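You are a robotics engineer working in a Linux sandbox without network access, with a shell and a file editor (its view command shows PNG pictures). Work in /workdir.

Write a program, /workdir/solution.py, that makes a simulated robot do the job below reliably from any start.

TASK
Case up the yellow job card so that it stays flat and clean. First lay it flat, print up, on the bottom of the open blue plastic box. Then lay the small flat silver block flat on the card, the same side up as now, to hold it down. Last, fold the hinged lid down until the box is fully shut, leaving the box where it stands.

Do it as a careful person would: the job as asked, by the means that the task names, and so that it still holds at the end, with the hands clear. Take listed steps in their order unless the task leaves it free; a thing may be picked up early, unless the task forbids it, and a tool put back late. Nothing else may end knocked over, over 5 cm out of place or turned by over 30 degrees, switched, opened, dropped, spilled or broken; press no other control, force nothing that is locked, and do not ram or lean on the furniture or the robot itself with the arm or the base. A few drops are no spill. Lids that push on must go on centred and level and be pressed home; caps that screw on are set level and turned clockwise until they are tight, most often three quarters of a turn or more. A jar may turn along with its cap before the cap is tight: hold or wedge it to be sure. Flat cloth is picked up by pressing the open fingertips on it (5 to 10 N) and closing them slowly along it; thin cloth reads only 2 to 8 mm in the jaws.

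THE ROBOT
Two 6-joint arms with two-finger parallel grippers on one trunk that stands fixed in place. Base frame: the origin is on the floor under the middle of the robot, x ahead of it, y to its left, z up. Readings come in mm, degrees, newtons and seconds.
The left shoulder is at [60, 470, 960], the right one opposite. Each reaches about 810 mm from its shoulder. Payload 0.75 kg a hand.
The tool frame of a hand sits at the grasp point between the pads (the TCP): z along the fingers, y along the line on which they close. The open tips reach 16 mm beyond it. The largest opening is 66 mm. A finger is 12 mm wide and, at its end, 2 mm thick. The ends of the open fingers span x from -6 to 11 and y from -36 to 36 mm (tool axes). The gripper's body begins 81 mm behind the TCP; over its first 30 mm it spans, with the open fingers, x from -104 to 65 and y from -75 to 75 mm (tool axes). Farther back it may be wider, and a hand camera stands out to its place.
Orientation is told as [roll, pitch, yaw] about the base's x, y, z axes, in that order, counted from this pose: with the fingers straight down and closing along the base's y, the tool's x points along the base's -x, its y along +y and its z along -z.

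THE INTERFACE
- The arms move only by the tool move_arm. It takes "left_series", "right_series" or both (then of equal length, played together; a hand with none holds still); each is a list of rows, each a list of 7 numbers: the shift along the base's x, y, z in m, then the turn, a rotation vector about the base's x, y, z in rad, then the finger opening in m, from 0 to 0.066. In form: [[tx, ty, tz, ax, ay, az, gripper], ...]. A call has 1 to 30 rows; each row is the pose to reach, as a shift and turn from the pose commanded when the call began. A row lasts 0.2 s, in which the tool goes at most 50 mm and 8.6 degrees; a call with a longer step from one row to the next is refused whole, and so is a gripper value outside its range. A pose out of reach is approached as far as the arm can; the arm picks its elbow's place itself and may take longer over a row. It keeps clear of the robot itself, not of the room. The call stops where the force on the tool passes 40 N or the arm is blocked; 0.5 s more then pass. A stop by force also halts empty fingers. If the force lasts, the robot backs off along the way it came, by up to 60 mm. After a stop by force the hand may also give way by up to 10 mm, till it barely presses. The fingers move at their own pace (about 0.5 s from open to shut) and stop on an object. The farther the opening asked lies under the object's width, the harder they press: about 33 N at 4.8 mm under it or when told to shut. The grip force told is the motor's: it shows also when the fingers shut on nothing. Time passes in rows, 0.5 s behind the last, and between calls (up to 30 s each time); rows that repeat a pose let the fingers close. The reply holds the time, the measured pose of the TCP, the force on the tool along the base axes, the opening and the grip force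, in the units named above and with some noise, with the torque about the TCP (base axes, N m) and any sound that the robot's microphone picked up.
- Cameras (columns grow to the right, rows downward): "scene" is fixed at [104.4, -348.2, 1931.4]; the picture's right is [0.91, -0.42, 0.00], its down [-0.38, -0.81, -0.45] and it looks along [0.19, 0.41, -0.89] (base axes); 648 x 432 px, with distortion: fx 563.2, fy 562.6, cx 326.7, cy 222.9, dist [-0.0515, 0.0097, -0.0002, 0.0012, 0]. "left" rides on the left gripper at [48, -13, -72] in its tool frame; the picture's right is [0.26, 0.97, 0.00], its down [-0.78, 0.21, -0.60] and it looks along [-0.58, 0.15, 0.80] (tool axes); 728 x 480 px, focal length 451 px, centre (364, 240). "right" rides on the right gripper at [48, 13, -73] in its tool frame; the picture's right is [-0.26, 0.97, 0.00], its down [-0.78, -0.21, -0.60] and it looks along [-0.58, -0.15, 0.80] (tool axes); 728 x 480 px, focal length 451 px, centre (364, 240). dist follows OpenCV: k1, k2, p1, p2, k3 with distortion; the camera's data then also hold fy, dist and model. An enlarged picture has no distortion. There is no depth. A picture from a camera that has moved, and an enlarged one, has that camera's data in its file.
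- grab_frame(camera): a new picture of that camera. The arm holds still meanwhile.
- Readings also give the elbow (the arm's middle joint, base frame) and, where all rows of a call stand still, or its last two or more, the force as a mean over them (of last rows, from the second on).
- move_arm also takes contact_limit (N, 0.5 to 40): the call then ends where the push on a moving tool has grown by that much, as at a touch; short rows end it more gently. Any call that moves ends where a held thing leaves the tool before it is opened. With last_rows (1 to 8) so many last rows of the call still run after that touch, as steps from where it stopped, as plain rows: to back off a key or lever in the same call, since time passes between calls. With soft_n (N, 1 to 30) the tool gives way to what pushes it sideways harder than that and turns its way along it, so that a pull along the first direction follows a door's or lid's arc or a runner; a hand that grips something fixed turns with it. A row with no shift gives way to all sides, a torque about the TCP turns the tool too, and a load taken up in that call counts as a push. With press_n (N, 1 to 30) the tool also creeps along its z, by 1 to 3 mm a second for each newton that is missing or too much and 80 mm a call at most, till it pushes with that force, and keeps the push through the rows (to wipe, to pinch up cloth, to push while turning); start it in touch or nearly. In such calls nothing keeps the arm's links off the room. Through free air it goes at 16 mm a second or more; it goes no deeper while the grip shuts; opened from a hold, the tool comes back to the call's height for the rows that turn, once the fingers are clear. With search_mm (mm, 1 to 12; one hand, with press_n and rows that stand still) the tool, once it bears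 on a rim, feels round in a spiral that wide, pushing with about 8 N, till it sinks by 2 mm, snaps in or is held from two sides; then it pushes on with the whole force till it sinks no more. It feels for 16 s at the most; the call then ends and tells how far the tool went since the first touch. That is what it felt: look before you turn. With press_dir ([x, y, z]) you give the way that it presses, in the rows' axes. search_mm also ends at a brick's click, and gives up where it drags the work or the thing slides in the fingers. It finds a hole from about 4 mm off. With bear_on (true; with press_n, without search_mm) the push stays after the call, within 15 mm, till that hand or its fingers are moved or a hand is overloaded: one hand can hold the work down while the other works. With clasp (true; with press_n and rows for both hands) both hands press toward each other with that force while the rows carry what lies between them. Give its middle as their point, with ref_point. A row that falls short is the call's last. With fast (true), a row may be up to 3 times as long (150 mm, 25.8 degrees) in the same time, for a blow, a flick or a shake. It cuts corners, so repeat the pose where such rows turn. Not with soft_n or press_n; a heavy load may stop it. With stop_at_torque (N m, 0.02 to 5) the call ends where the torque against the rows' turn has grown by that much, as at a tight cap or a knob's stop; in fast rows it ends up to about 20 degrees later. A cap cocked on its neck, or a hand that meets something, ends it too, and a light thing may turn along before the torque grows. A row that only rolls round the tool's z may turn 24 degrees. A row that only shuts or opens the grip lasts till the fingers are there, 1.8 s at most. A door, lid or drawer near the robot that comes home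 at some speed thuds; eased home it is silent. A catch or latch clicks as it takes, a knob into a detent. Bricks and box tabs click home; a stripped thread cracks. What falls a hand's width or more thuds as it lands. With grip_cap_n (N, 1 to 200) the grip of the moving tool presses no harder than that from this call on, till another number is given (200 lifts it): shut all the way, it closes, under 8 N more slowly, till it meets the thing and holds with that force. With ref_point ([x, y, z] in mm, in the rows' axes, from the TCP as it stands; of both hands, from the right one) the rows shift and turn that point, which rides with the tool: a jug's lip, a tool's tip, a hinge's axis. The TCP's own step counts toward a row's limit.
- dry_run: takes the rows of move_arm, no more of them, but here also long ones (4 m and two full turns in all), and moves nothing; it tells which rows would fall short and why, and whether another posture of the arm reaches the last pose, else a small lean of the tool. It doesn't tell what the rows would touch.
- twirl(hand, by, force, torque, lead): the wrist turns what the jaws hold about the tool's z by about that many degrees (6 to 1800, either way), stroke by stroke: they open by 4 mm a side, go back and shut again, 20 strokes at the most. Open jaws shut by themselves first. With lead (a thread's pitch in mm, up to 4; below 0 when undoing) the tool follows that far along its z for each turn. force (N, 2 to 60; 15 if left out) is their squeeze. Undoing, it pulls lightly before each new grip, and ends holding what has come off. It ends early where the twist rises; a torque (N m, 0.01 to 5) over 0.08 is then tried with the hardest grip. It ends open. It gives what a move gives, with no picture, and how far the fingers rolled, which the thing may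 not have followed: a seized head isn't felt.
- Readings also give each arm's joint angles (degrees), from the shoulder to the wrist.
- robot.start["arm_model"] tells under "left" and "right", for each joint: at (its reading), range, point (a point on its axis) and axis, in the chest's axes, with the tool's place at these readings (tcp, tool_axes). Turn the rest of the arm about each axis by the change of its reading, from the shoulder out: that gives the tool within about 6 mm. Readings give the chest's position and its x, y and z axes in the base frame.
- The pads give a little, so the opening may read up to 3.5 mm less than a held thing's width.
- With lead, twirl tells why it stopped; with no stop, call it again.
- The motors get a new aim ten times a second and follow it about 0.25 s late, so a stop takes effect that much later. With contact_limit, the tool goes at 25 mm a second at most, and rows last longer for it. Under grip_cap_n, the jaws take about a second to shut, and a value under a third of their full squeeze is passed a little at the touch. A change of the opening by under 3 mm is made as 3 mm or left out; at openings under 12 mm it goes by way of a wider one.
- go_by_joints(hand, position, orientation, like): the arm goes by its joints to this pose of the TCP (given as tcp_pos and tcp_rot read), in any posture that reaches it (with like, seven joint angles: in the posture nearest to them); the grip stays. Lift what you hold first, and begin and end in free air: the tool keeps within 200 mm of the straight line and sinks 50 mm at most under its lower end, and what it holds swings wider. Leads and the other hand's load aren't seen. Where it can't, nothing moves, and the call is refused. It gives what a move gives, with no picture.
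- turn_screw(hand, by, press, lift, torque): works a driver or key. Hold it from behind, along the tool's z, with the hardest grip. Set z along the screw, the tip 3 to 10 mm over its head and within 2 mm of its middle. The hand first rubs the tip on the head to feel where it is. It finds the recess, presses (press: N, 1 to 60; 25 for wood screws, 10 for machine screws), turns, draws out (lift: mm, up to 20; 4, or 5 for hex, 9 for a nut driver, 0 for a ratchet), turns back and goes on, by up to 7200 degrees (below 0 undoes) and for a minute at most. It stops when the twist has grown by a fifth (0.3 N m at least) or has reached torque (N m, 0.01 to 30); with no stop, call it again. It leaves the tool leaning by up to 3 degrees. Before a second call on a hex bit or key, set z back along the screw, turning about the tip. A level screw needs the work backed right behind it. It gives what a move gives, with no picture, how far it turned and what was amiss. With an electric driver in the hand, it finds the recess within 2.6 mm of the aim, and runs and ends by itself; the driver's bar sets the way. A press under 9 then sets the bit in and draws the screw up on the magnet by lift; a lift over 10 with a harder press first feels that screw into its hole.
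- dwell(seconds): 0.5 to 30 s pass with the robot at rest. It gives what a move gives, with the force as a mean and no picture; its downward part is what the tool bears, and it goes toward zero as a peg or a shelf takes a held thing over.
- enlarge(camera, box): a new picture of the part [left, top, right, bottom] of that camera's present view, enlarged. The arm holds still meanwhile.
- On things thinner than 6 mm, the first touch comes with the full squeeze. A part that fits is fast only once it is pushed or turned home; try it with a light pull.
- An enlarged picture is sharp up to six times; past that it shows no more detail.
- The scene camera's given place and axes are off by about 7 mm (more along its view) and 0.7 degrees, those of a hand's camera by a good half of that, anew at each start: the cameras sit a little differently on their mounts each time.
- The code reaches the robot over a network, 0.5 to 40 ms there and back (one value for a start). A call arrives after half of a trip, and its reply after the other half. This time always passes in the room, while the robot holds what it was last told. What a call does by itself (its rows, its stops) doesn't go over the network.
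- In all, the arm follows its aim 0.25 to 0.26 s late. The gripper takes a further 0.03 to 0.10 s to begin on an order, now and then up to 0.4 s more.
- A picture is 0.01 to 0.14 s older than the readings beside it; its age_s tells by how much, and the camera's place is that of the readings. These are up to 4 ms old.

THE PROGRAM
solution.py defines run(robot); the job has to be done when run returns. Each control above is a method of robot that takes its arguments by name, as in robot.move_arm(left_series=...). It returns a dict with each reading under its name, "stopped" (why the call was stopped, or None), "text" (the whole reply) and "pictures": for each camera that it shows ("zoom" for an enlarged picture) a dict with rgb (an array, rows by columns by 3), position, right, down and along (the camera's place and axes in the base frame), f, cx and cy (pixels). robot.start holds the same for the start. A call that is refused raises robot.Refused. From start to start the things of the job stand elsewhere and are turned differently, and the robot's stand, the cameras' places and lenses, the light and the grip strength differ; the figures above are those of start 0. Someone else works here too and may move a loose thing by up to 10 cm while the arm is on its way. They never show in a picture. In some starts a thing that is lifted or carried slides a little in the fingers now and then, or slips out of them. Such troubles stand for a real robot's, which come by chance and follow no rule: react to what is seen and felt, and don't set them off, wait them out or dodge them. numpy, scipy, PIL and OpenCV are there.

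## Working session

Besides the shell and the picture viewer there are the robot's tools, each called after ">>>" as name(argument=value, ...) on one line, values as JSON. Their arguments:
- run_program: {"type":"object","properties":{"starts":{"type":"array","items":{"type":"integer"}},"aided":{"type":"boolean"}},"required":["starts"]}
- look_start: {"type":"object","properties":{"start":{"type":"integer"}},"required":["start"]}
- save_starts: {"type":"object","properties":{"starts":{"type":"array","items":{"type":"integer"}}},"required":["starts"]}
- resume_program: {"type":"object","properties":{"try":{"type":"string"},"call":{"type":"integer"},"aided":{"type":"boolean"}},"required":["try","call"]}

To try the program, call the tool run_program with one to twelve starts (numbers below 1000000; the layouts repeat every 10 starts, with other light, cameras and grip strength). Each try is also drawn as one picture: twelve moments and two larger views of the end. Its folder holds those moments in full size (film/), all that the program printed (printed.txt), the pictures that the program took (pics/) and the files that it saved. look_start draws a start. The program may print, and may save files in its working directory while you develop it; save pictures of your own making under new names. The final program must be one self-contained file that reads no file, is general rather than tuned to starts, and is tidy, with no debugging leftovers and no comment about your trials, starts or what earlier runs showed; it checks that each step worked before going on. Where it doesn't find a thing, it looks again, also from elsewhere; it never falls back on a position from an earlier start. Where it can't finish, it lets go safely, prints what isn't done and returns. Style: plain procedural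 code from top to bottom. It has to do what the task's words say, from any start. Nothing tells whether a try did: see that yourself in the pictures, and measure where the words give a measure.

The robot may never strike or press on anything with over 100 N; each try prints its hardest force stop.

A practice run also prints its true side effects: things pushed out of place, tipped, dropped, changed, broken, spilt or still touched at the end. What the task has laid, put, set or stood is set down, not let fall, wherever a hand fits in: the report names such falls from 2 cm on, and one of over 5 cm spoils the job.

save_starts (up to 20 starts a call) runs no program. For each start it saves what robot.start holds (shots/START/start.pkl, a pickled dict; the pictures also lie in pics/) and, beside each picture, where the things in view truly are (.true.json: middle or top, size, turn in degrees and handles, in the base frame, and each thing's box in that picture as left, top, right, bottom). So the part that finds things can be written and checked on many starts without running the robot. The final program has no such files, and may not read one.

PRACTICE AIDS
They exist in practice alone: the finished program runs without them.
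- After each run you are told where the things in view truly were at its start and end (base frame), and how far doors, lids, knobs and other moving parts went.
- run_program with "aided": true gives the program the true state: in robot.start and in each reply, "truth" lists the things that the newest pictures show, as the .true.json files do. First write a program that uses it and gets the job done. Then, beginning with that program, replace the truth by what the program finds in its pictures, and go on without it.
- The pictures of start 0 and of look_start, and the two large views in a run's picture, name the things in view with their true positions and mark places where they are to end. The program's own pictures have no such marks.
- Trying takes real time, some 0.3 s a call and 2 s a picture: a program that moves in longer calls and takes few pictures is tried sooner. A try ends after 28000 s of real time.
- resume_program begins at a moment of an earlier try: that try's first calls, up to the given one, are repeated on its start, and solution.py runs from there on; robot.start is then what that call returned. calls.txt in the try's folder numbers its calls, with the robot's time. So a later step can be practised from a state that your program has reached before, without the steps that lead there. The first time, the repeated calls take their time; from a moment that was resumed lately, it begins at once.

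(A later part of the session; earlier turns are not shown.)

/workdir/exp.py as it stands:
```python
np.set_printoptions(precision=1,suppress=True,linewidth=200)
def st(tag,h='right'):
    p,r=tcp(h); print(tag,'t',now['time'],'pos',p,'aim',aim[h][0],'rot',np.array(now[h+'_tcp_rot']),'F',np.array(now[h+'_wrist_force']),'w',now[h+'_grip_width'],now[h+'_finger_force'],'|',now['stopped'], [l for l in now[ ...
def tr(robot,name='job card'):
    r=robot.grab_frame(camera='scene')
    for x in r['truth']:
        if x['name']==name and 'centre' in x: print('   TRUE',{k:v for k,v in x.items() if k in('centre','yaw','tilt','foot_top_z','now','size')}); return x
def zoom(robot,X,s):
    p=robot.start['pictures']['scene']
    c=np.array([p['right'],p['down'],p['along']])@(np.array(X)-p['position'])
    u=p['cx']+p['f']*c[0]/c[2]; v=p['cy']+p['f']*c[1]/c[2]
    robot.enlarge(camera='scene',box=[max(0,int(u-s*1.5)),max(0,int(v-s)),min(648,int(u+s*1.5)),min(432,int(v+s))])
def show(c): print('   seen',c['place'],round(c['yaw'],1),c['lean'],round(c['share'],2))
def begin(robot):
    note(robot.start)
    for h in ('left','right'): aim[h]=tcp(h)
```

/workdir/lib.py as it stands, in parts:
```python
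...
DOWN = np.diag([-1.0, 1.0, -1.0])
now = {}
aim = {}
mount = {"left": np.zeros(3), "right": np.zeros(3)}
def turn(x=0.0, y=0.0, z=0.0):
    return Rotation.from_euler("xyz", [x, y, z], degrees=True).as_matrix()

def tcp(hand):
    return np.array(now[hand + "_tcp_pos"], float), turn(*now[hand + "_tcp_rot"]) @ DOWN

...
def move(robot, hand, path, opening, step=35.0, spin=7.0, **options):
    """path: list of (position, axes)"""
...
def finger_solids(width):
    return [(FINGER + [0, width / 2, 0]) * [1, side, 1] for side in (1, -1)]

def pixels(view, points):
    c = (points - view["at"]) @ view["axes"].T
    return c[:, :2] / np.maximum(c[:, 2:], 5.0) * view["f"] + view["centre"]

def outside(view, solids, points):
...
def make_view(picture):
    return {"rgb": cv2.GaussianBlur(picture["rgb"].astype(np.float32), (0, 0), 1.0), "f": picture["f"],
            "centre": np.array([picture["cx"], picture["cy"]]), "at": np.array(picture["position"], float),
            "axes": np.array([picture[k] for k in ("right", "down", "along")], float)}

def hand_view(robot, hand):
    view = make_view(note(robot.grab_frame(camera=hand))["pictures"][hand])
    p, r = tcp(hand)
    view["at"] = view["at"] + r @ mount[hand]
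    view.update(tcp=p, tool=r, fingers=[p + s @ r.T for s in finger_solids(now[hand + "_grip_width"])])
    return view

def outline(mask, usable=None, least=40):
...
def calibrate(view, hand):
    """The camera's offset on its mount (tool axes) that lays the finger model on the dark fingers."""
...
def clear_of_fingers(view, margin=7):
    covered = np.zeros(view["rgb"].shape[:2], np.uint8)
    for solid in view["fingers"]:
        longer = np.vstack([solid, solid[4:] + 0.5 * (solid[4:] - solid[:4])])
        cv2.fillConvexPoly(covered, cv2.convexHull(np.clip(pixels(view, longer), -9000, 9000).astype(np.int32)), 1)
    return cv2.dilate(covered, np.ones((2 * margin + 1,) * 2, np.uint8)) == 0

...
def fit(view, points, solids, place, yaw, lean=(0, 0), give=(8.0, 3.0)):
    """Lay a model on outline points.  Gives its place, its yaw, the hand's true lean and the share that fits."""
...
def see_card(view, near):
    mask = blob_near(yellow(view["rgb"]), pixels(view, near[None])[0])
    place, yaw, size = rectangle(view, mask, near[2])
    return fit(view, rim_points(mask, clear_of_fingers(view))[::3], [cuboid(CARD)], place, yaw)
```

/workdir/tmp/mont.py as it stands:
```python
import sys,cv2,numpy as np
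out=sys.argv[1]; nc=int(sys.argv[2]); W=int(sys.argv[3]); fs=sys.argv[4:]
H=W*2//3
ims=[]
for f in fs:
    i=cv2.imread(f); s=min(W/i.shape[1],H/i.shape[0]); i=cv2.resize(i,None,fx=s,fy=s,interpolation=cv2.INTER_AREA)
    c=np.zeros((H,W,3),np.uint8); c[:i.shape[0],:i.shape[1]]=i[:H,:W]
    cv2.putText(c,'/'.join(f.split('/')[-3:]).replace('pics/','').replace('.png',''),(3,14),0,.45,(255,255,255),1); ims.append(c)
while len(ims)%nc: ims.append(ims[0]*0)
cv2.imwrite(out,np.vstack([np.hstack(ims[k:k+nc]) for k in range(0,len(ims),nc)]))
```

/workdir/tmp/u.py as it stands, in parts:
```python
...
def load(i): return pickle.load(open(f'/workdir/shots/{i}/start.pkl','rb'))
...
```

```bash
cd /workdir
cat >> exp.py <<'EOF'
def settle(robot,h,p,R,g,tol=1.5,n=4,**kw):
    for i in range(n):
        q,r=tcp(h); d=p-q; w=Rotation.from_matrix(R@r.T).as_rotvec()
        if np.linalg.norm(d)<tol and np.degrees(np.linalg.norm(w))<1: break
        move(robot,h,[(aim[h][0]+d,Rotation.from_rotvec(w).as_matrix()@aim[h][1])],g,**kw)
        print('   settle',d,np.degrees(w),'->',p-tcp(h)[0],np.degrees(Rotation.from_matrix(R@tcp(h)[1].T).as_rotvec()))
EOF
cat > e2.py <<'EOF'
def run(robot):
    begin(robot); h='right'
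    print(robot.dry_run(right_series=[[0,0,0,0,0,0,.066]]))
    print(robot.dry_run(right_series=[[1,0,0,0,0,0,.066]])['text'])
    mount[h]=np.array([-.1,-1.1,3.9])
    c=np.array([440,-421,900.])
    R=turn(90)@DOWN
    move(robot,h,[(c+[-15,-60,120],turn(45)@DOWN),(c+[-15,-110,45],R)],66); st('stand')
    k=see_card(hand_view(robot,h),c); show(k)
    E=turn(*k['lean']); Y=turn(z=k['yaw']); R=E.T@Y@turn(90)@DOWN
    p=k['place']+Y@[-15,-63.5-35,3]
    move(robot,h,[(p,R)],66); settle(robot,h,p,R,66); st('level')
    k2=see_card(hand_view(robot,h),k['place']); show(k2)
    p=k['place']+Y@[-15,-63.5+6,3]
    move(robot,h,[(aim[h][0]+p-tcp(h)[0],aim[h][1])],40,step=15); settle(robot,h,p,R,40); st('in')
    k2=see_card(hand_view(robot,h),k['place']); show(k2)
    move(robot,h,[aim[h]]*4,0); st('shut'); tr(robot)
    hand_view(robot,h); zoom(robot,c+[0,-60,0],45)
    move(robot,h,[(aim[h][0]+[0,0,40],aim[h][1])],0,step=12); st('lift'); tr(robot)
    hand_view(robot,h)
    move(robot,h,[(aim[h][0]+[0,120,60],turn(-25)@aim[h][1])],0,step=20); st('tilt'); tr(robot)
    hand_view(robot,h); zoom(robot,c+[0,60,80],60)
EOF
cat lib.py exp.py e2.py > solution.py
```

```text
(no output)
```

>>> resume_program(try="runs/004_start5", call=19, aided=true)

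```text
start 5: the program crashed; ended at 24 s after 13 calls; force stops 0; side effects: job card is still touched; picture: runs/005_start5/film.png
truly, at the start (base frame, mm): job card middle [440.0, -220.0, 901.0], turned -90.0 degrees; lunch box top [460.0, 20.0, 904.0], turned -90.0 degrees; gauge block middle [420.0, 230.0, 904.0], turned 0.0 degrees; lunch box lid middle [572.0, 20.0, 1010.0], turned to 105.0 degrees (shut 0.0, open 105.0); parts carton middle [460.0, 520.0, 935.0], turned -88.0 degrees; parts carton middle [460.0, 780.0, 935.0], turned -90.0 degrees
truly, at the end (base frame, mm): job card middle [440.0, -421.0, 903.0], turned -89.0 degrees; lunch box top [460.0, 20.0, 904.0], turned -90.0 degrees; gauge block middle [420.0, 230.0, 904.0], turned 0.0 degrees; lunch box lid middle [572.0, 20.0, 1010.0], turned to 105.0 degrees (shut 0.0, open 105.0); parts carton middle [460.0, 520.0, 935.0], turned -88.0 degrees; job clock mode dial middle [784.0, -337.0, 945.0], turned to -0.0 degrees (shut 0.0, open 70.0); parts carton middle [460.0, 780.0, 935.0], turned -90.0 degrees
truly, parts that move: lunch box lid turns from 0 (shut) to 105 (open) degrees: 105 at the start, 105 to 105 on the way, 105 at the end; stamps drawer slides from 0 (shut) to 368 (open) mm: 0 at the start, 0 to 0 on the way, 0 at the end; job clock mode dial turns from 0 (shut) to 70 (open) degrees: -0 at the start, -0 to -0 on the way, -0 at the end
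uge block', 'centre': [420.0, 230.0, 904.0], 'size': [35.0, 25.0, 9.0], 'yaw': 0.0, 'tilt': 0, 'foot_top_z': [900.0, 909.0]}, {'name': 'lunch box lid', 'centre': [572.0, 20.0, 1010.0], 'handles': [[574.0, 20.0, 1081.0]], 'moves': 'turns', 'axis': [0.0, 1.0, 0.0], 'pivot': [531.0, 20.0, 944.0], 'now': 105.0, 'shut_open': [0.0, 105.0]}, {'name': 'parts carton', 'centre': [460.0, 520.0, 935.0], 'size': [200.0, 150.0, 70.0], 'yaw': -88.0, 'tilt': 0, 'foot_top_z': [900.0, 970.0]}, {'name': 'job clock mode dial', 'centre': [784.0, -337.0, 945.0], 'handles': [[777.0, -337.0, 945.0]], 'moves': 'turns', 'axis': [1.0, 0.0, 0.0], 'pivot': [800.0, -337.0, 945.0], 'now': -0.0, 'shut_open': [0.0, 70.0]}, {'name': 'parts carton', 'centre': [460.0, 780.0, 935.0], 'size': [200.0, 150.0, 70.0], 'yaw': -90.0, 'tilt': 0, 'foot_top_z': [900.0, 970.0]}], 'pictures': {}}
right hand would fall short: row 1 (row 1: the arm is stretched; short by 818.0 mm and 0.0 degrees; no clear posture reaches the last pose from here)
stand t 18.7 pos [ 422.1 -529.4  955.8] aim [ 425. -531.  945.] rot [89.6  1.4 -2.2] F [-10.7   9.3   3.2] w 65.9 0.0 | None []
   seen [ 449.8 -424.5  907.4] -0.6 [-2.3  0.1] 1.0
   settle [  4.6   2.1 -12.6] [-0.4 -1.4  2. ] -> [-0.4  0.   0.7] [-0.2  0.2  0.8]
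level t 20.5 pos [ 434.1 -522.8  909.7] aim [ 438.3 -520.7  897.7] rot [92.5 -0.2 -1.4] F [-11.2   6.2   5.5] w 65.9 0.1 | None []
   seen [ 451.8 -418.4  907.6] -1.8 [-1.6 -0. ] 0.99
   settle [-1.4  0.3 11.1] [-0.6 -0.8 -0.1] -> [-0.  -1.2 -0. ] [-0.   0.1  0.2]
in t 22.5 pos [ 434.2 -480.6  910.4] aim [ 436.9 -479.4  909.4] rot [92.3 -0.2 -0.8] F [12.1 -8.2 -9.2] w 39.9 0.0 | None []
   seen [ 451.8 -419.9  908.4] -1.6 [-1.7 -0.1] 0.97
shut t 24.2 pos [ 434.1 -480.6  910.4] aim [ 436.9 -479.4  909.4] rot [92.3 -0.2 -0.8] F [ 2.2 -3.  -0.5] w 1.3 31.8 | None []
   TRUE {'centre': [440.0, -421.0, 903.0], 'size': [127.0, 76.0, 2.0], 'yaw': -89.0, 'tilt': 0, 'foot_top_z': [902.0, 905.0]}
Traceback (most recent call last):
  File "solution.py", line 206, in run
    hand_view(robot,h); zoom(robot,c+[0,-60,0],45)
                        ~~~~^^^^^^^^^^^^^^^^^^^^^^
  File "solution.py", line 175, in zoom
    p=robot.start['pictures']['scene']
      ~~~~~~~~~~~~~~~~~~~~~~~^^^^^^^^^
KeyError: 'scene'
```

```bash
cd /workdir; sed -i "s/    p=robot.start\['pictures'\]\['scene'\]/    p=robot.grab_frame(camera='scene')['pictures']['scene']/" exp.py; sed -i '/dry_run/d' e2.py; cat lib.py exp.py e2.py > solution.py; head -c 600 runs/005_start5/printed.txt
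```

```text
{'stopped': None, 'text': 'every row is in reach', 'every row is in reach': '', 'truth': [{'name': 'job card', 'centre': [440.0, -421.0, 901.0], 'size': [127.0, 76.0, 2.0], 'yaw': -89.0, 'tilt': 0, 'foot_top_z': [900.0, 902.0]}, {'name': 'lunch box', 'top': [460.0, 20.0, 904.0], 'size': [182.0, 110.0], 'yaw': -90.0}, {'name': 'gauge block', 'centre': [420.0, 230.0, 904.0], 'size': [35.0, 25.0, 9.0], 'yaw': 0.0, 'tilt': 0, 'foot_top_z': [900.0, 909.0]}, {'name': 'lunch box lid', 'centre': [572.0, 20.0, 1010.0], 'handles': [[574.0, 20.0, 1081.0]], 'moves': 'turns', 'axis': [0.0, 1.0, 0.0], 'pivo
```

>>> resume_program(try="runs/004_start5", call=19, aided=true)

```text
start 5: the program ran to its end; ended at 29 s after 23 calls; force stops 0; side effects: job card is still touched; job card doesn't lie flat; picture: runs/006_start5/film.png
truly, at the start (base frame, mm): job card middle [440.0, -220.0, 901.0], turned -90.0 degrees; lunch box top [460.0, 20.0, 904.0], turned -90.0 degrees; gauge block middle [420.0, 230.0, 904.0], turned 0.0 degrees; lunch box lid middle [572.0, 20.0, 1010.0], turned to 105.0 degrees (shut 0.0, open 105.0); parts carton middle [460.0, 520.0, 935.0], turned -88.0 degrees; parts carton middle [460.0, 780.0, 935.0], turned -90.0 degrees
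truly, at the end (base frame, mm): job card middle [444.0, -310.0, 980.0], turned -89.0 degrees; lunch box top [460.0, 20.0, 904.0], turned -90.0 degrees; gauge block middle [420.0, 230.0, 904.0], turned 0.0 degrees; lunch box lid middle [572.0, 20.0, 1010.0], turned to 105.0 degrees (shut 0.0, open 105.0); parts carton middle [460.0, 520.0, 935.0], turned -88.0 degrees; job clock mode dial middle [784.0, -337.0, 945.0], turned to -0.0 degrees (shut 0.0, open 70.0); lunch box middle [460.0, 20.0, 921.0], turned -90.0 degrees; parts carton middle [460.0, 780.0, 935.0], turned -90.0 degrees
truly, parts that move: lunch box lid turns from 0 (shut) to 105 (open) degrees: 105 at the start, 105 to 105 on the way, 105 at the end; job clock mode dial turns from 0 (shut) to 70 (open) degrees: -0 at the start, -0 to -0 on the way, -0 at the end
stand t 18.6 pos [ 422.4 -529.2  956. ] aim [ 425. -531.  945.] rot [89.7  1.3 -1.9] F [-10.7   9.3   4. ] w 65.9 0.0 | None []
   seen [ 449.5 -424.   907.8] -0.5 [-2.2  0.1] 1.0
   settle [  4.7   1.6 -12.5] [-0.4 -1.3  1.9] -> [-1.6  0.8  0.2] [ 0.  -0.   0.7]
   settle [-1.6  0.8  0.2] [ 0.  -0.   0.7] -> [-0.6 -0.6  1.4] [ 0.2  0.1 -0. ]
   settle [-0.6 -0.6  1.4] [ 0.2  0.1 -0. ] -> [ 0.  -0.5  1. ] [-0.1  0.1 -0.2]
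level t 21.9 pos [ 433.6 -521.9  909.8] aim [ 436.1 -520.5  899.9] rot [92.3 -0.2 -0.3] F [-8.6  6.5  4.7] w 65.9 0.0 | None []
   seen [ 412.3 -461.4  910.2] 98.7 [-2.3 -1.3] 0.91
   settle [1.3 1.5 9. ] [-1.1 -1.1 -0.5] -> [-1.3 -0.4  0.1] [ 0.   0.3 -0.2]
in t 23.9 pos [ 435.3 -481.   910.7] aim [ 437.8 -478.5  909.9] rot [92.2 -0.4 -0.3] F [ 10.5  -8.  -10.1] w 39.9 0.0 | None []
   seen [ 451.7 -419.2  908.9] -1.5 [-1.7 -0. ] 0.97
shut t 25.6 pos [ 435.1 -480.4  910.8] aim [ 437.8 -478.5  909.9] rot [92.3 -0.2 -0.5] F [ 8.6 -5.5 -3.2] w 1.3 31.9 | None []
   TRUE {'centre': [440.0, -420.0, 903.0], 'size': [127.0, 76.0, 2.0], 'yaw': -89.0, 'tilt': 0, 'foot_top_z': [902.0, 905.0]}
lift t 27.1 pos [ 437.  -481.1  948.5] aim [ 437.8 -478.5  949.9] rot [91.6 -0.5 -0.6] F [12.1 -7.4 -9.1] w 1.3 32.6 | None []
   TRUE {'centre': [443.0, -421.0, 941.0], 'size': [127.0, 76.0, 2.0], 'yaw': -90.0, 'tilt': 1, 'foot_top_z': [938.0, 943.0]}
tilt t 29.2 pos [ 436.6 -361.9 1010.4] aim [ 437.8 -358.5 1009.9] rot [66.9  0.   0.4] F [ 4.3 -1.7 -4.8] w 1.3 32.2 | None []
   TRUE {'centre': [444.0, -310.0, 980.0], 'size': [127.0, 76.0, 2.0], 'yaw': -89.0, 'tilt': 26, 'foot_top_z': [951.0, 1009.0]}
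```

```bash
cd /workdir; ls runs/006_start5/pics | grep png | tr '\n' ' '; python3 tmp/mont.py tmp/a.png 3 430 $(ls runs/006_start5/pics/*{right,zoom}.png | sort | tail -9)
```

```text
023_right.png 025_right.png 031_right.png 034_right.png 037_scene.png 038_right.png 039_scene.png 040_zoom.png 042_scene.png 043_right.png 045_scene.png 046_right.png 047_scene.png 048_zoom.png 
```

View /workdir/tmp/a.png

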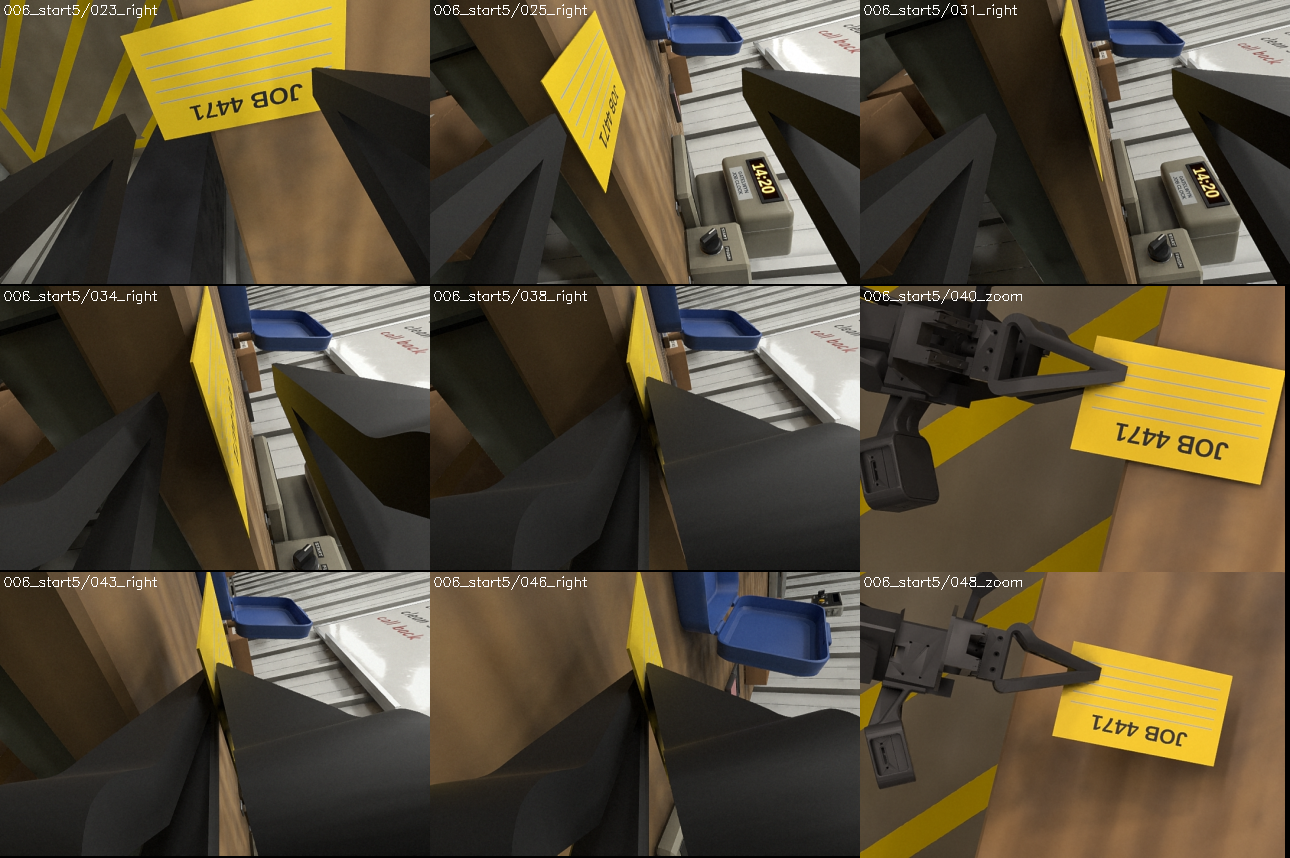

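```bash
cd /workdir
cat > tmp/boxfit.py <<'EOF'
import sys,pickle,json; sys.path.insert(0,'.')
from lib import *
np.set_printoptions(precision=1,suppress=True,linewidth=200)
def ring(a,b,r,z):
    t=np.radians([0,22.5,45,67.5,90])
    return np.array([[sx*(a-r+r*np.cos(k)),sy*(b-r+r*np.sin(k)),z] for sx in(1,-1) for sy in(1,-1) for k in t])
def model(m):
    r,i0,i1,z1,h,j0,j1,h1,g=m
    body=np.vstack([ring(69-i0,105-i0,r-i0*.5,0),ring(69-i1,105-i1,r,z1),ring(69,105,r,43)])
    lid=np.vstack([ring(69+g,105+g,r,44),ring(69-j1,105-j1,r,44+h1),ring(69-j0,105-j0,r-j0*.5,44+h)])
    lid=(lid-[71,0,44])@turn(y=105).T+[71,0,44]
    return [body,lid]
def blue(rgb): return (rgb[...,2]>1.25*rgb[...,0]+6)&(rgb[...,2]>1.12*rgb[...,1])
D=[]
for i in range(20):
    d=pickle.load(open(f'shots/{i}/start.pkl','rb'))
    b=[t for t in json.load(open(f'shots/{i}/pics/000_scene.true.json'))['things'] if 'top' in t][0]['top']; b=np.array([b[0],b[1],900.])
    for h in('left','right'):
        if abs(d[h+'_tcp_pos'][1])>300: continue
        now.update(d); v=make_view(d['pictures'][h]); p,r=tcp(h)
        v.update(tcp=p,tool=r,fingers=[p+s@r.T for s in finger_solids(66)])
        s,q=calibrate(v,h); v['at']+=r@s
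        pts=outline(blue(v['rgb']),clear_of_fingers(v),150)[::5]
        D.append([v,pts,b,np.r_[b,0,0,0]])
M=np.array([22,8,1,8,30,8,1,22,0.])
def res(M,x,v,pts):
    return outside(v,[v['tcp']+(s@turn(z=x[3]).T+x[:3]-v['tcp'])@turn(x[4],x[5]) for s in model(M)],pts)+.5
for d in D:
    k=fit(d[0],d[1],model(M),d[2],0); d[3]=np.r_[k['place'],k['yaw'],k['lean']]
D=D[:14]
def allres(x): return np.concatenate([res(x[:9],x[9+6*j:15+6*j],d[0],d[1]) for j,d in enumerate(D)]+[(x[:9]-M)*.05,(x[11::6]-900)*.3])
from scipy.sparse import lil_matrix
x0=np.r_[M,np.concatenate([d[3] for d in D])]
S=lil_matrix((len(allres(x0)),len(x0))); S[:,:9]=1; o=0
for j,d in enumerate(D): S[o:o+len(d[1]),9+6*j:15+6*j]=1; o+=len(d[1])
for j in range(len(D)): S[o+9+j,11+6*j]=1
x=least_squares(allres,x0,loss='cauchy',f_scale=1,max_nfev=60,jac_sparsity=S,x_scale='jac').x
M=x[:9]; print(M); ims=[]
for j,d in enumerate(D):
    y=x[9+6*j:15+6*j]; v=d[0]; print(y[:3]-d[2],y[3:],np.median(np.abs(res(M,y,v,d[1]))).round(2))
    im=v['rgb'].astype(np.uint8).copy()
    for s in model(M): cv2.polylines(im,[cv2.convexHull(pixels(v,v['tcp']+(s@turn(z=y[3]).T+y[:3]-v['tcp'])@turn(y[4],y[5])).astype(np.int32))],True,(0,255,0),1)
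    for u in d[1]: cv2.circle(im,(int(u[0]),int(u[1])),1,(255,0,0),-1)
    ims.append(cv2.resize(im,(600,396),interpolation=cv2.INTER_AREA))
cv2.imwrite('tmp/a.png',np.vstack([np.hstack(ims[k:k+2]) for k in (0,2)])[:,:,::-1])
EOF
time python3 tmp/boxfit.py
```

```text
[25.1  8.   1.9  8.8 30.   8.   1.2 24.2  0. ]
[22.7  8.1 -1.4] [ 2.3  0.2 -1.6] 0.74
[17.4 19.9 -0.1] [ 3.4 -0.3 -0.8] 0.41
[-0.1 12.1 -1.2] [ 0.1 -0.7 -1.3] 0.67
[14.1  4.5  3.3] [-0.5 -2.6 -0.5] 0.38
[ -4.1 -13.4  -2.2] [-1.9  1.3 -1.6] 0.48
[12.8 -4.  -0.4] [-3.1 -1.3 -1.1] 0.31
[-4.4 -1.7  0.1] [-1.4  2.2 -1. ] 0.71
[ 6.6 -3.2 -0.4] [-1.1 -0.9 -2.4] 0.37
[15.4 -1.2 -0.3] [-3.1 -0.8 -2.6] 0.67
[13.8 15.3  0.7] [1.9 0.7 0.4] 0.52
[23.1  6.2  1. ] [ 2.8  0.2 -1.4] 0.56
[19.2 19.3  0.1] [ 2.6 -0.5 -0.8] 0.45
[ 5.9 12.  -3. ] [-0.1 -0.4 -2.1] 0.49
[16.7  4.8 -3.4] [ 0.5 -0.1 -3.1] 0.39
real	0m14.440s
user	0m14.420s
sys	0m0.639s
```

View /workdir/tmp/a.png

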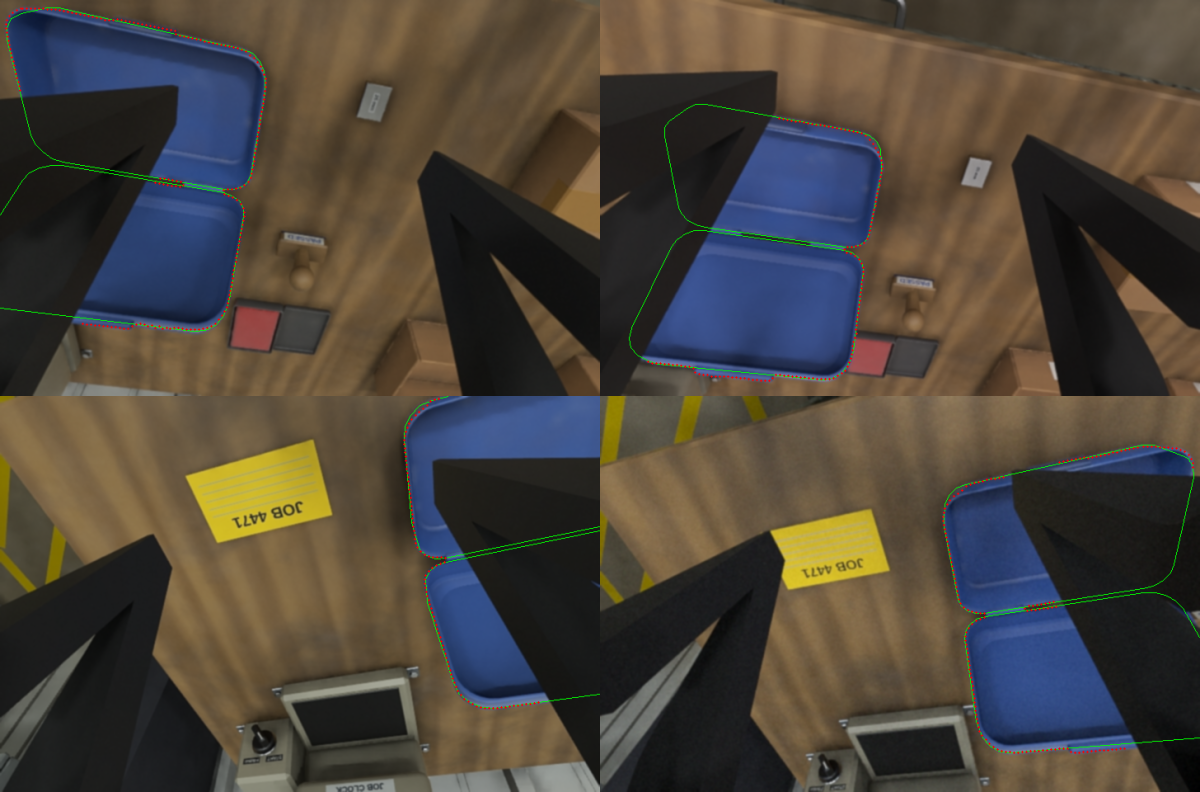

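```bash
cd /workdir; cat > e3.py <<'EOF'
import pickle
def run(robot):
    begin(robot)
    V=[]
    def shot(h,p,R):
        s=move(robot,h,[(np.array(p,float),R@DOWN)],66)
        if s: print('STOP',s)
        v=hand_view(robot,h); v['rgb']=now['pictures'][h]['rgb']; v['hand']=h; V.append(v)
    t={x['name']:x for x in robot.start['truth'] if 'top' in x or x['name']!='lunch box'}
    b=np.array(t['lunch box']['top'])-[0,0,4]; k=np.array(t['gauge block']['centre'])
    move(robot,'right',[(np.array([300,-470,1170.]),DOWN)],66)
    zoom(robot,b+[30,0,50],85); V.append(dict(make_view(now['pictures']['zoom']),hand='scene')) if 'zoom' in now['pictures'] else None
    shot('left',b+[0,90,250],turn(10,0,0)@turn(z=-90))
    shot('left',b+[-30,130,250],turn(0,0,-75))
    shot('left',b+[-110,0,280],turn())
    shot('left',b+[-100,100,260],turn(z=-45))
    shot('left',b+[-100,100,150],turn(z=-45))
    shot('left',k+[-40,0,120],turn())
    shot('left',k+[-10,0,60],turn())
    shot('left',k+[0,0,40],turn())
    shot('left',k+[0,0,50],turn(z=-90))
    shot('left',np.array([300,470,1170.]),turn())
    shot('right',b+[0,-90,250],turn(-10,0,0)@turn(z=90))
    shot('right',b+[-80,-160,260],turn(z=45))
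    shot('right',b+[-90,-130,300],turn(z=0))
    shot('right',b+[-80,-330,250],turn(z=0))
    shot('right',b+[-20,-260,200],turn(z=-45))
    pickle.dump((V,t),open('V.pkl','wb'))
EOF
sed -i "s/    robot.enlarge(camera='scene',\(.*\))$/    note(robot.enlarge(camera='scene',\1))/" exp.py; cat lib.py exp.py e3.py > solution.py
```

```text
(no output)
```

>>> run_program(starts=[5,2], aided=true)

```text
start 5: the program ran to its end; ended at 32 s after 33 calls; force stops 0; side effects: none; picture: runs/007_start5/film.png
truly, at the start (base frame, mm): job card middle [440.0, -220.0, 901.0], turned -90.0 degrees; lunch box top [460.0, 20.0, 904.0], turned -90.0 degrees; gauge block middle [420.0, 230.0, 904.0], turned 0.0 degrees; lunch box lid middle [572.0, 20.0, 1010.0], turned to 105.0 degrees (shut 0.0, open 105.0); parts carton middle [460.0, 520.0, 935.0], turned -88.0 degrees; parts carton middle [460.0, 780.0, 935.0], turned -90.0 degrees
truly, at the end (base frame, mm): job card middle [440.0, -220.0, 901.0], turned -90.0 degrees; lunch box top [460.0, 20.0, 904.0], turned -90.0 degrees; gauge block middle [420.0, 230.0, 904.0], turned 0.0 degrees; lunch box lid middle [572.0, 20.0, 1010.0], turned to 105.0 degrees (shut 0.0, open 105.0); parts carton middle [460.0, 520.0, 935.0], turned -88.0 degrees; parts carton middle [460.0, 780.0, 935.0], turned -90.0 degrees; job clock mode dial middle [784.0, -337.0, 945.0], turned to -0.0 degrees (shut 0.0, open 70.0)
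truly, parts that move: lunch box lid turns from 0 (shut) to 105 (open) degrees: 105 at the start, 105 to 105 on the way, 105 at the end; stamps drawer slides from 0 (shut) to 368 (open) mm: 0 at the start, 0 to 0 on the way, 0 at the end; job clock mode dial turns from 0 (shut) to 70 (open) degrees: -0 at the start, -0 to -0 on the way, -0 at the end

start 2: the program ran to its end; ended at 32 s after 33 calls; force stops 0; side effects: none; picture: runs/007_start2/film.png
truly, at the start (base frame, mm): job card middle [390.0, -270.0, 901.0], turned -90.0 degrees; lunch box top [410.0, -30.0, 904.0], turned -90.0 degrees; gauge block middle [370.0, 180.0, 904.0], turned 0.0 degrees; lunch box lid middle [522.0, -30.0, 1010.0], turned to 105.0 degrees (shut 0.0, open 105.0); parts carton middle [410.0, 470.0, 935.0], turned -88.0 degrees; lunch box middle [410.0, -30.0, 921.0], turned -90.0 degrees; parts carton middle [410.0, 730.0, 935.0], turned -90.0 degrees
truly, at the end (base frame, mm): job card middle [390.0, -270.0, 901.0], turned -90.0 degrees; lunch box top [410.0, -30.0, 904.0], turned -90.0 degrees; gauge block middle [370.0, 180.0, 904.0], turned 0.0 degrees; lunch box lid middle [522.0, -30.0, 1010.0], turned to 105.0 degrees (shut 0.0, open 105.0); parts carton middle [410.0, 730.0, 935.0], turned -90.0 degrees; parts carton middle [410.0, 479.0, 935.0], turned -90.0 degrees; lunch box middle [410.0, -30.0, 921.0], turned -90.0 degrees; job clock mode dial middle [734.0, -387.0, 945.0], turned to -0.0 degrees (shut 0.0, open 70.0)
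truly, parts that move: lunch box lid turns from 0 (shut) to 105 (open) degrees: 105 at the start, 105 to 105 on the way, 105 at the end; stamps drawer slides from 0 (shut) to 368 (open) mm: 0 at the start, 0 to 0 on the way, 0 at the end; job clock mode dial turns from 0 (shut) to 70 (open) degrees: -0 at the start, -0 to -0 on the way, -0 at the end
```

```bash
cd /workdir; python3 tmp/mont.py tmp/a.png 4 325 $(ls runs/007_start2/pics/*{left,right,zoom}.png | sort | tail -16)
```

```text
(no output)
```

View /workdir/tmp/a.png

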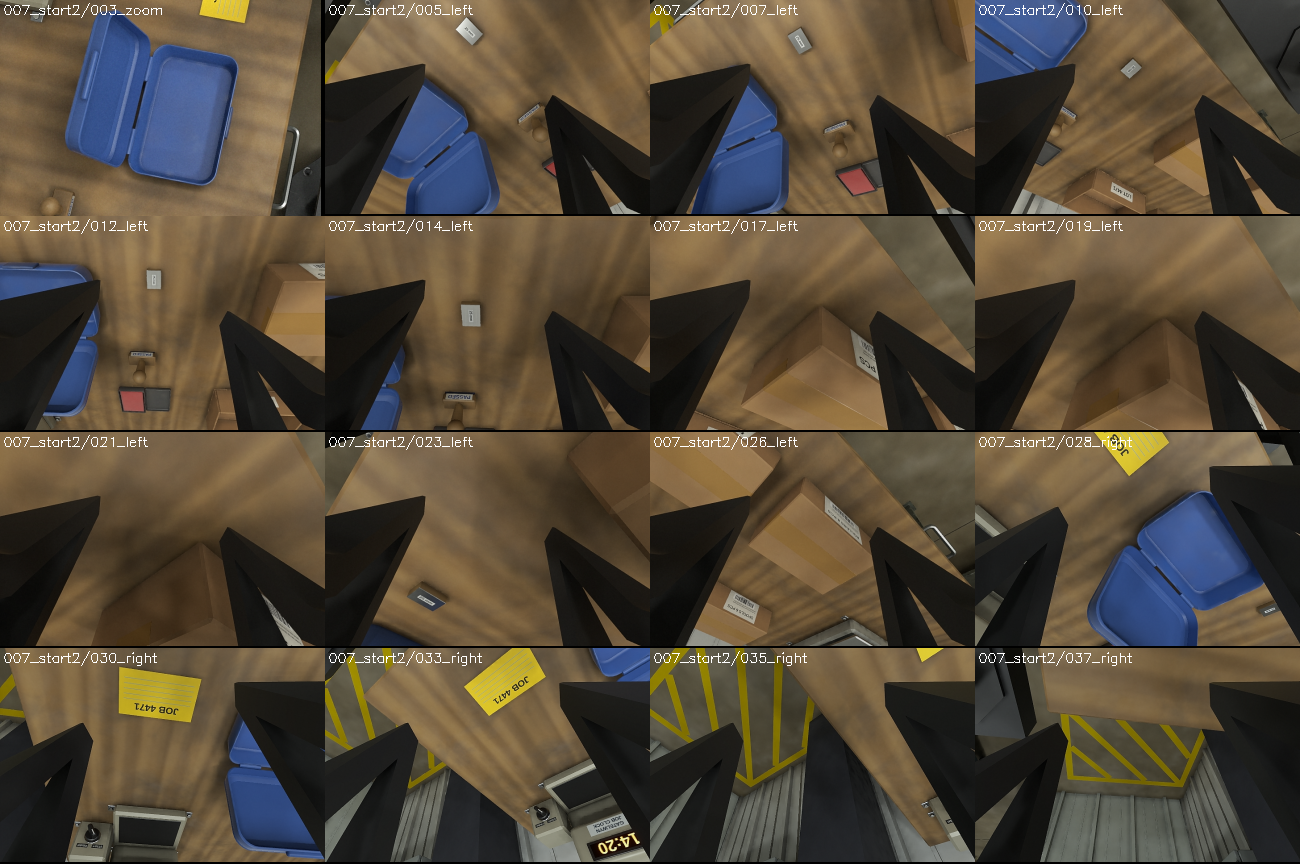

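```bash
cd /workdir; cat runs/007_start2/printed.txt | head; python3 - <<'EOF'
import pickle,sys; sys.path.insert(0,'.')
from lib import *
np.set_printoptions(precision=1,suppress=True,linewidth=200)
for i in range(10):
    d=pickle.load(open(f'shots/{i}/start.pkl','rb')); print(i,d['left_tcp_rot'],d['right_tcp_rot'])
for r in ('2','5'):
  V,t=pickle.load(open(f'runs/007_start{r}/V.pkl','rb'))
  for v in V[1:]: print(v['hand'],v['tcp'],Rotation.from_matrix(v['tool']@DOWN).as_euler('xyz',degrees=True))
EOF
cat runs/007_start2/calls.txt | head -12
```

```text
0 [0.4, 0.4, -0.1] [-0.2, 0.4, -0.2]
1 [0.6, 0.4, 0.0] [0.1, 0.5, -0.2]
2 [0.1, 0.4, 0.1] [-0.6, 0.5, 0.2]
3 [0.1, 0.5, 0.0] [-0.5, 0.4, 0.0]
4 [0.6, 0.4, 0.0] [-0.5, 0.4, 0.1]
5 [-0.1, 0.3, 0.0] [0.1, 0.5, -0.1]
6 [0.6, 0.3, 0.0] [-0.5, 0.4, 0.1]
7 [0.6, 0.3, 0.0] [-0.1, 0.5, -0.2]
8 [0.1, 0.6, -0.2] [-0.2, 0.6, 0.2]
9 [0.0, 0.6, 0.0] [-0.6, 0.3, 0.0]
left [ 374.1  196.1 1158.9] [  1.5   6.6 -59.5]
left [ 346.8  231.7 1150.4] [ -3.1  -0.4 -45.3]
left [ 261.1  107.  1188.5] [-2.6 -2.5 30. ]
left [ 274.1  202.5 1162. ] [ -1.8  -1.1 -14.8]
left [ 272.8  205.8 1052.2] [ -1.8  -1.  -14.7]
left [ 291.9  316.1 1029.3] [-1.6 -1.9 29.3]
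left [318.1 319.1 975.9] [-3.1 -2.5 30. ]
left [328.4 317.4 957. ] [-3.  -2.4 30. ]
left [328.9 319.1 963.2] [ -3.3  -1.9 -59.9]
left [ 260.6  605.5 1178.6] [-3.2 -2.2 29.5]
right [ 382.9 -208.7 1156.7] [-0.5  7.7 67.5]
right [ 304.3 -275.6 1161.6] [ 2.4 -0.8 23.6]
right [ 291.8 -248.7 1204.3] [  2.3  -2.1 -21.6]
right [ 300.9 -444.3 1155.7] [  2.2  -1.3 -21.8]
right [ 356.7 -379.5 1107.3] [  1.8  -1.9 -66.8]
left [ 411.3  219.4 1150.2] [  1.4   6.7 -61.8]
left [ 382.4  255.5 1141. ] [ -3.3   0.  -47.4]
left [ 299.1  129.4 1181.1] [-2.5 -2.5 27.5]
left [ 310.9  223.4 1155.2] [ -1.6  -0.7 -17.3]
left [ 309.2  227.2 1045.1] [ -1.7  -0.6 -17.2]
left [ 327.8  336.1 1021.8] [-1.2 -1.4 27.2]
left [356.  337.3 972.5] [-2.6 -2.5 27.6]
left [365.4 337.7 951. ] [-2.6 -2.5 27.6]
left [365.1 340.1 956.4] [ -3.   -2.1 -61.8]
left [ 248.3  575.3 1172.1] [-2.9 -2.2 27.2]
right [ 402.6 -214.3 1153.9] [-1.8  6.5 57.4]
right [ 326.  -280.5 1159.5] [ 2.6 -1.2 13. ]
right [ 312.  -253.6 1203.7] [  2.6  -2.7 -32. ]
right [ 324.4 -452.6 1153.7] [  2.4  -1.6 -32.1]
right [ 377.7 -385.6 1104.7] [  2.3  -2.9 -77.2]
1 2.2 s move_arm
2 2.2 s grab_frame
3 2.2 s enlarge
4 4.6 s move_arm
5 4.7 s grab_frame
6 5.9 s move_arm
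7 5.9 s grab_frame
8 8.8 s move_arm
9 8.9 s grab_frame
10 10.8 s move_arm
11 10.8 s grab_frame
12 12.2 s move_arm
```

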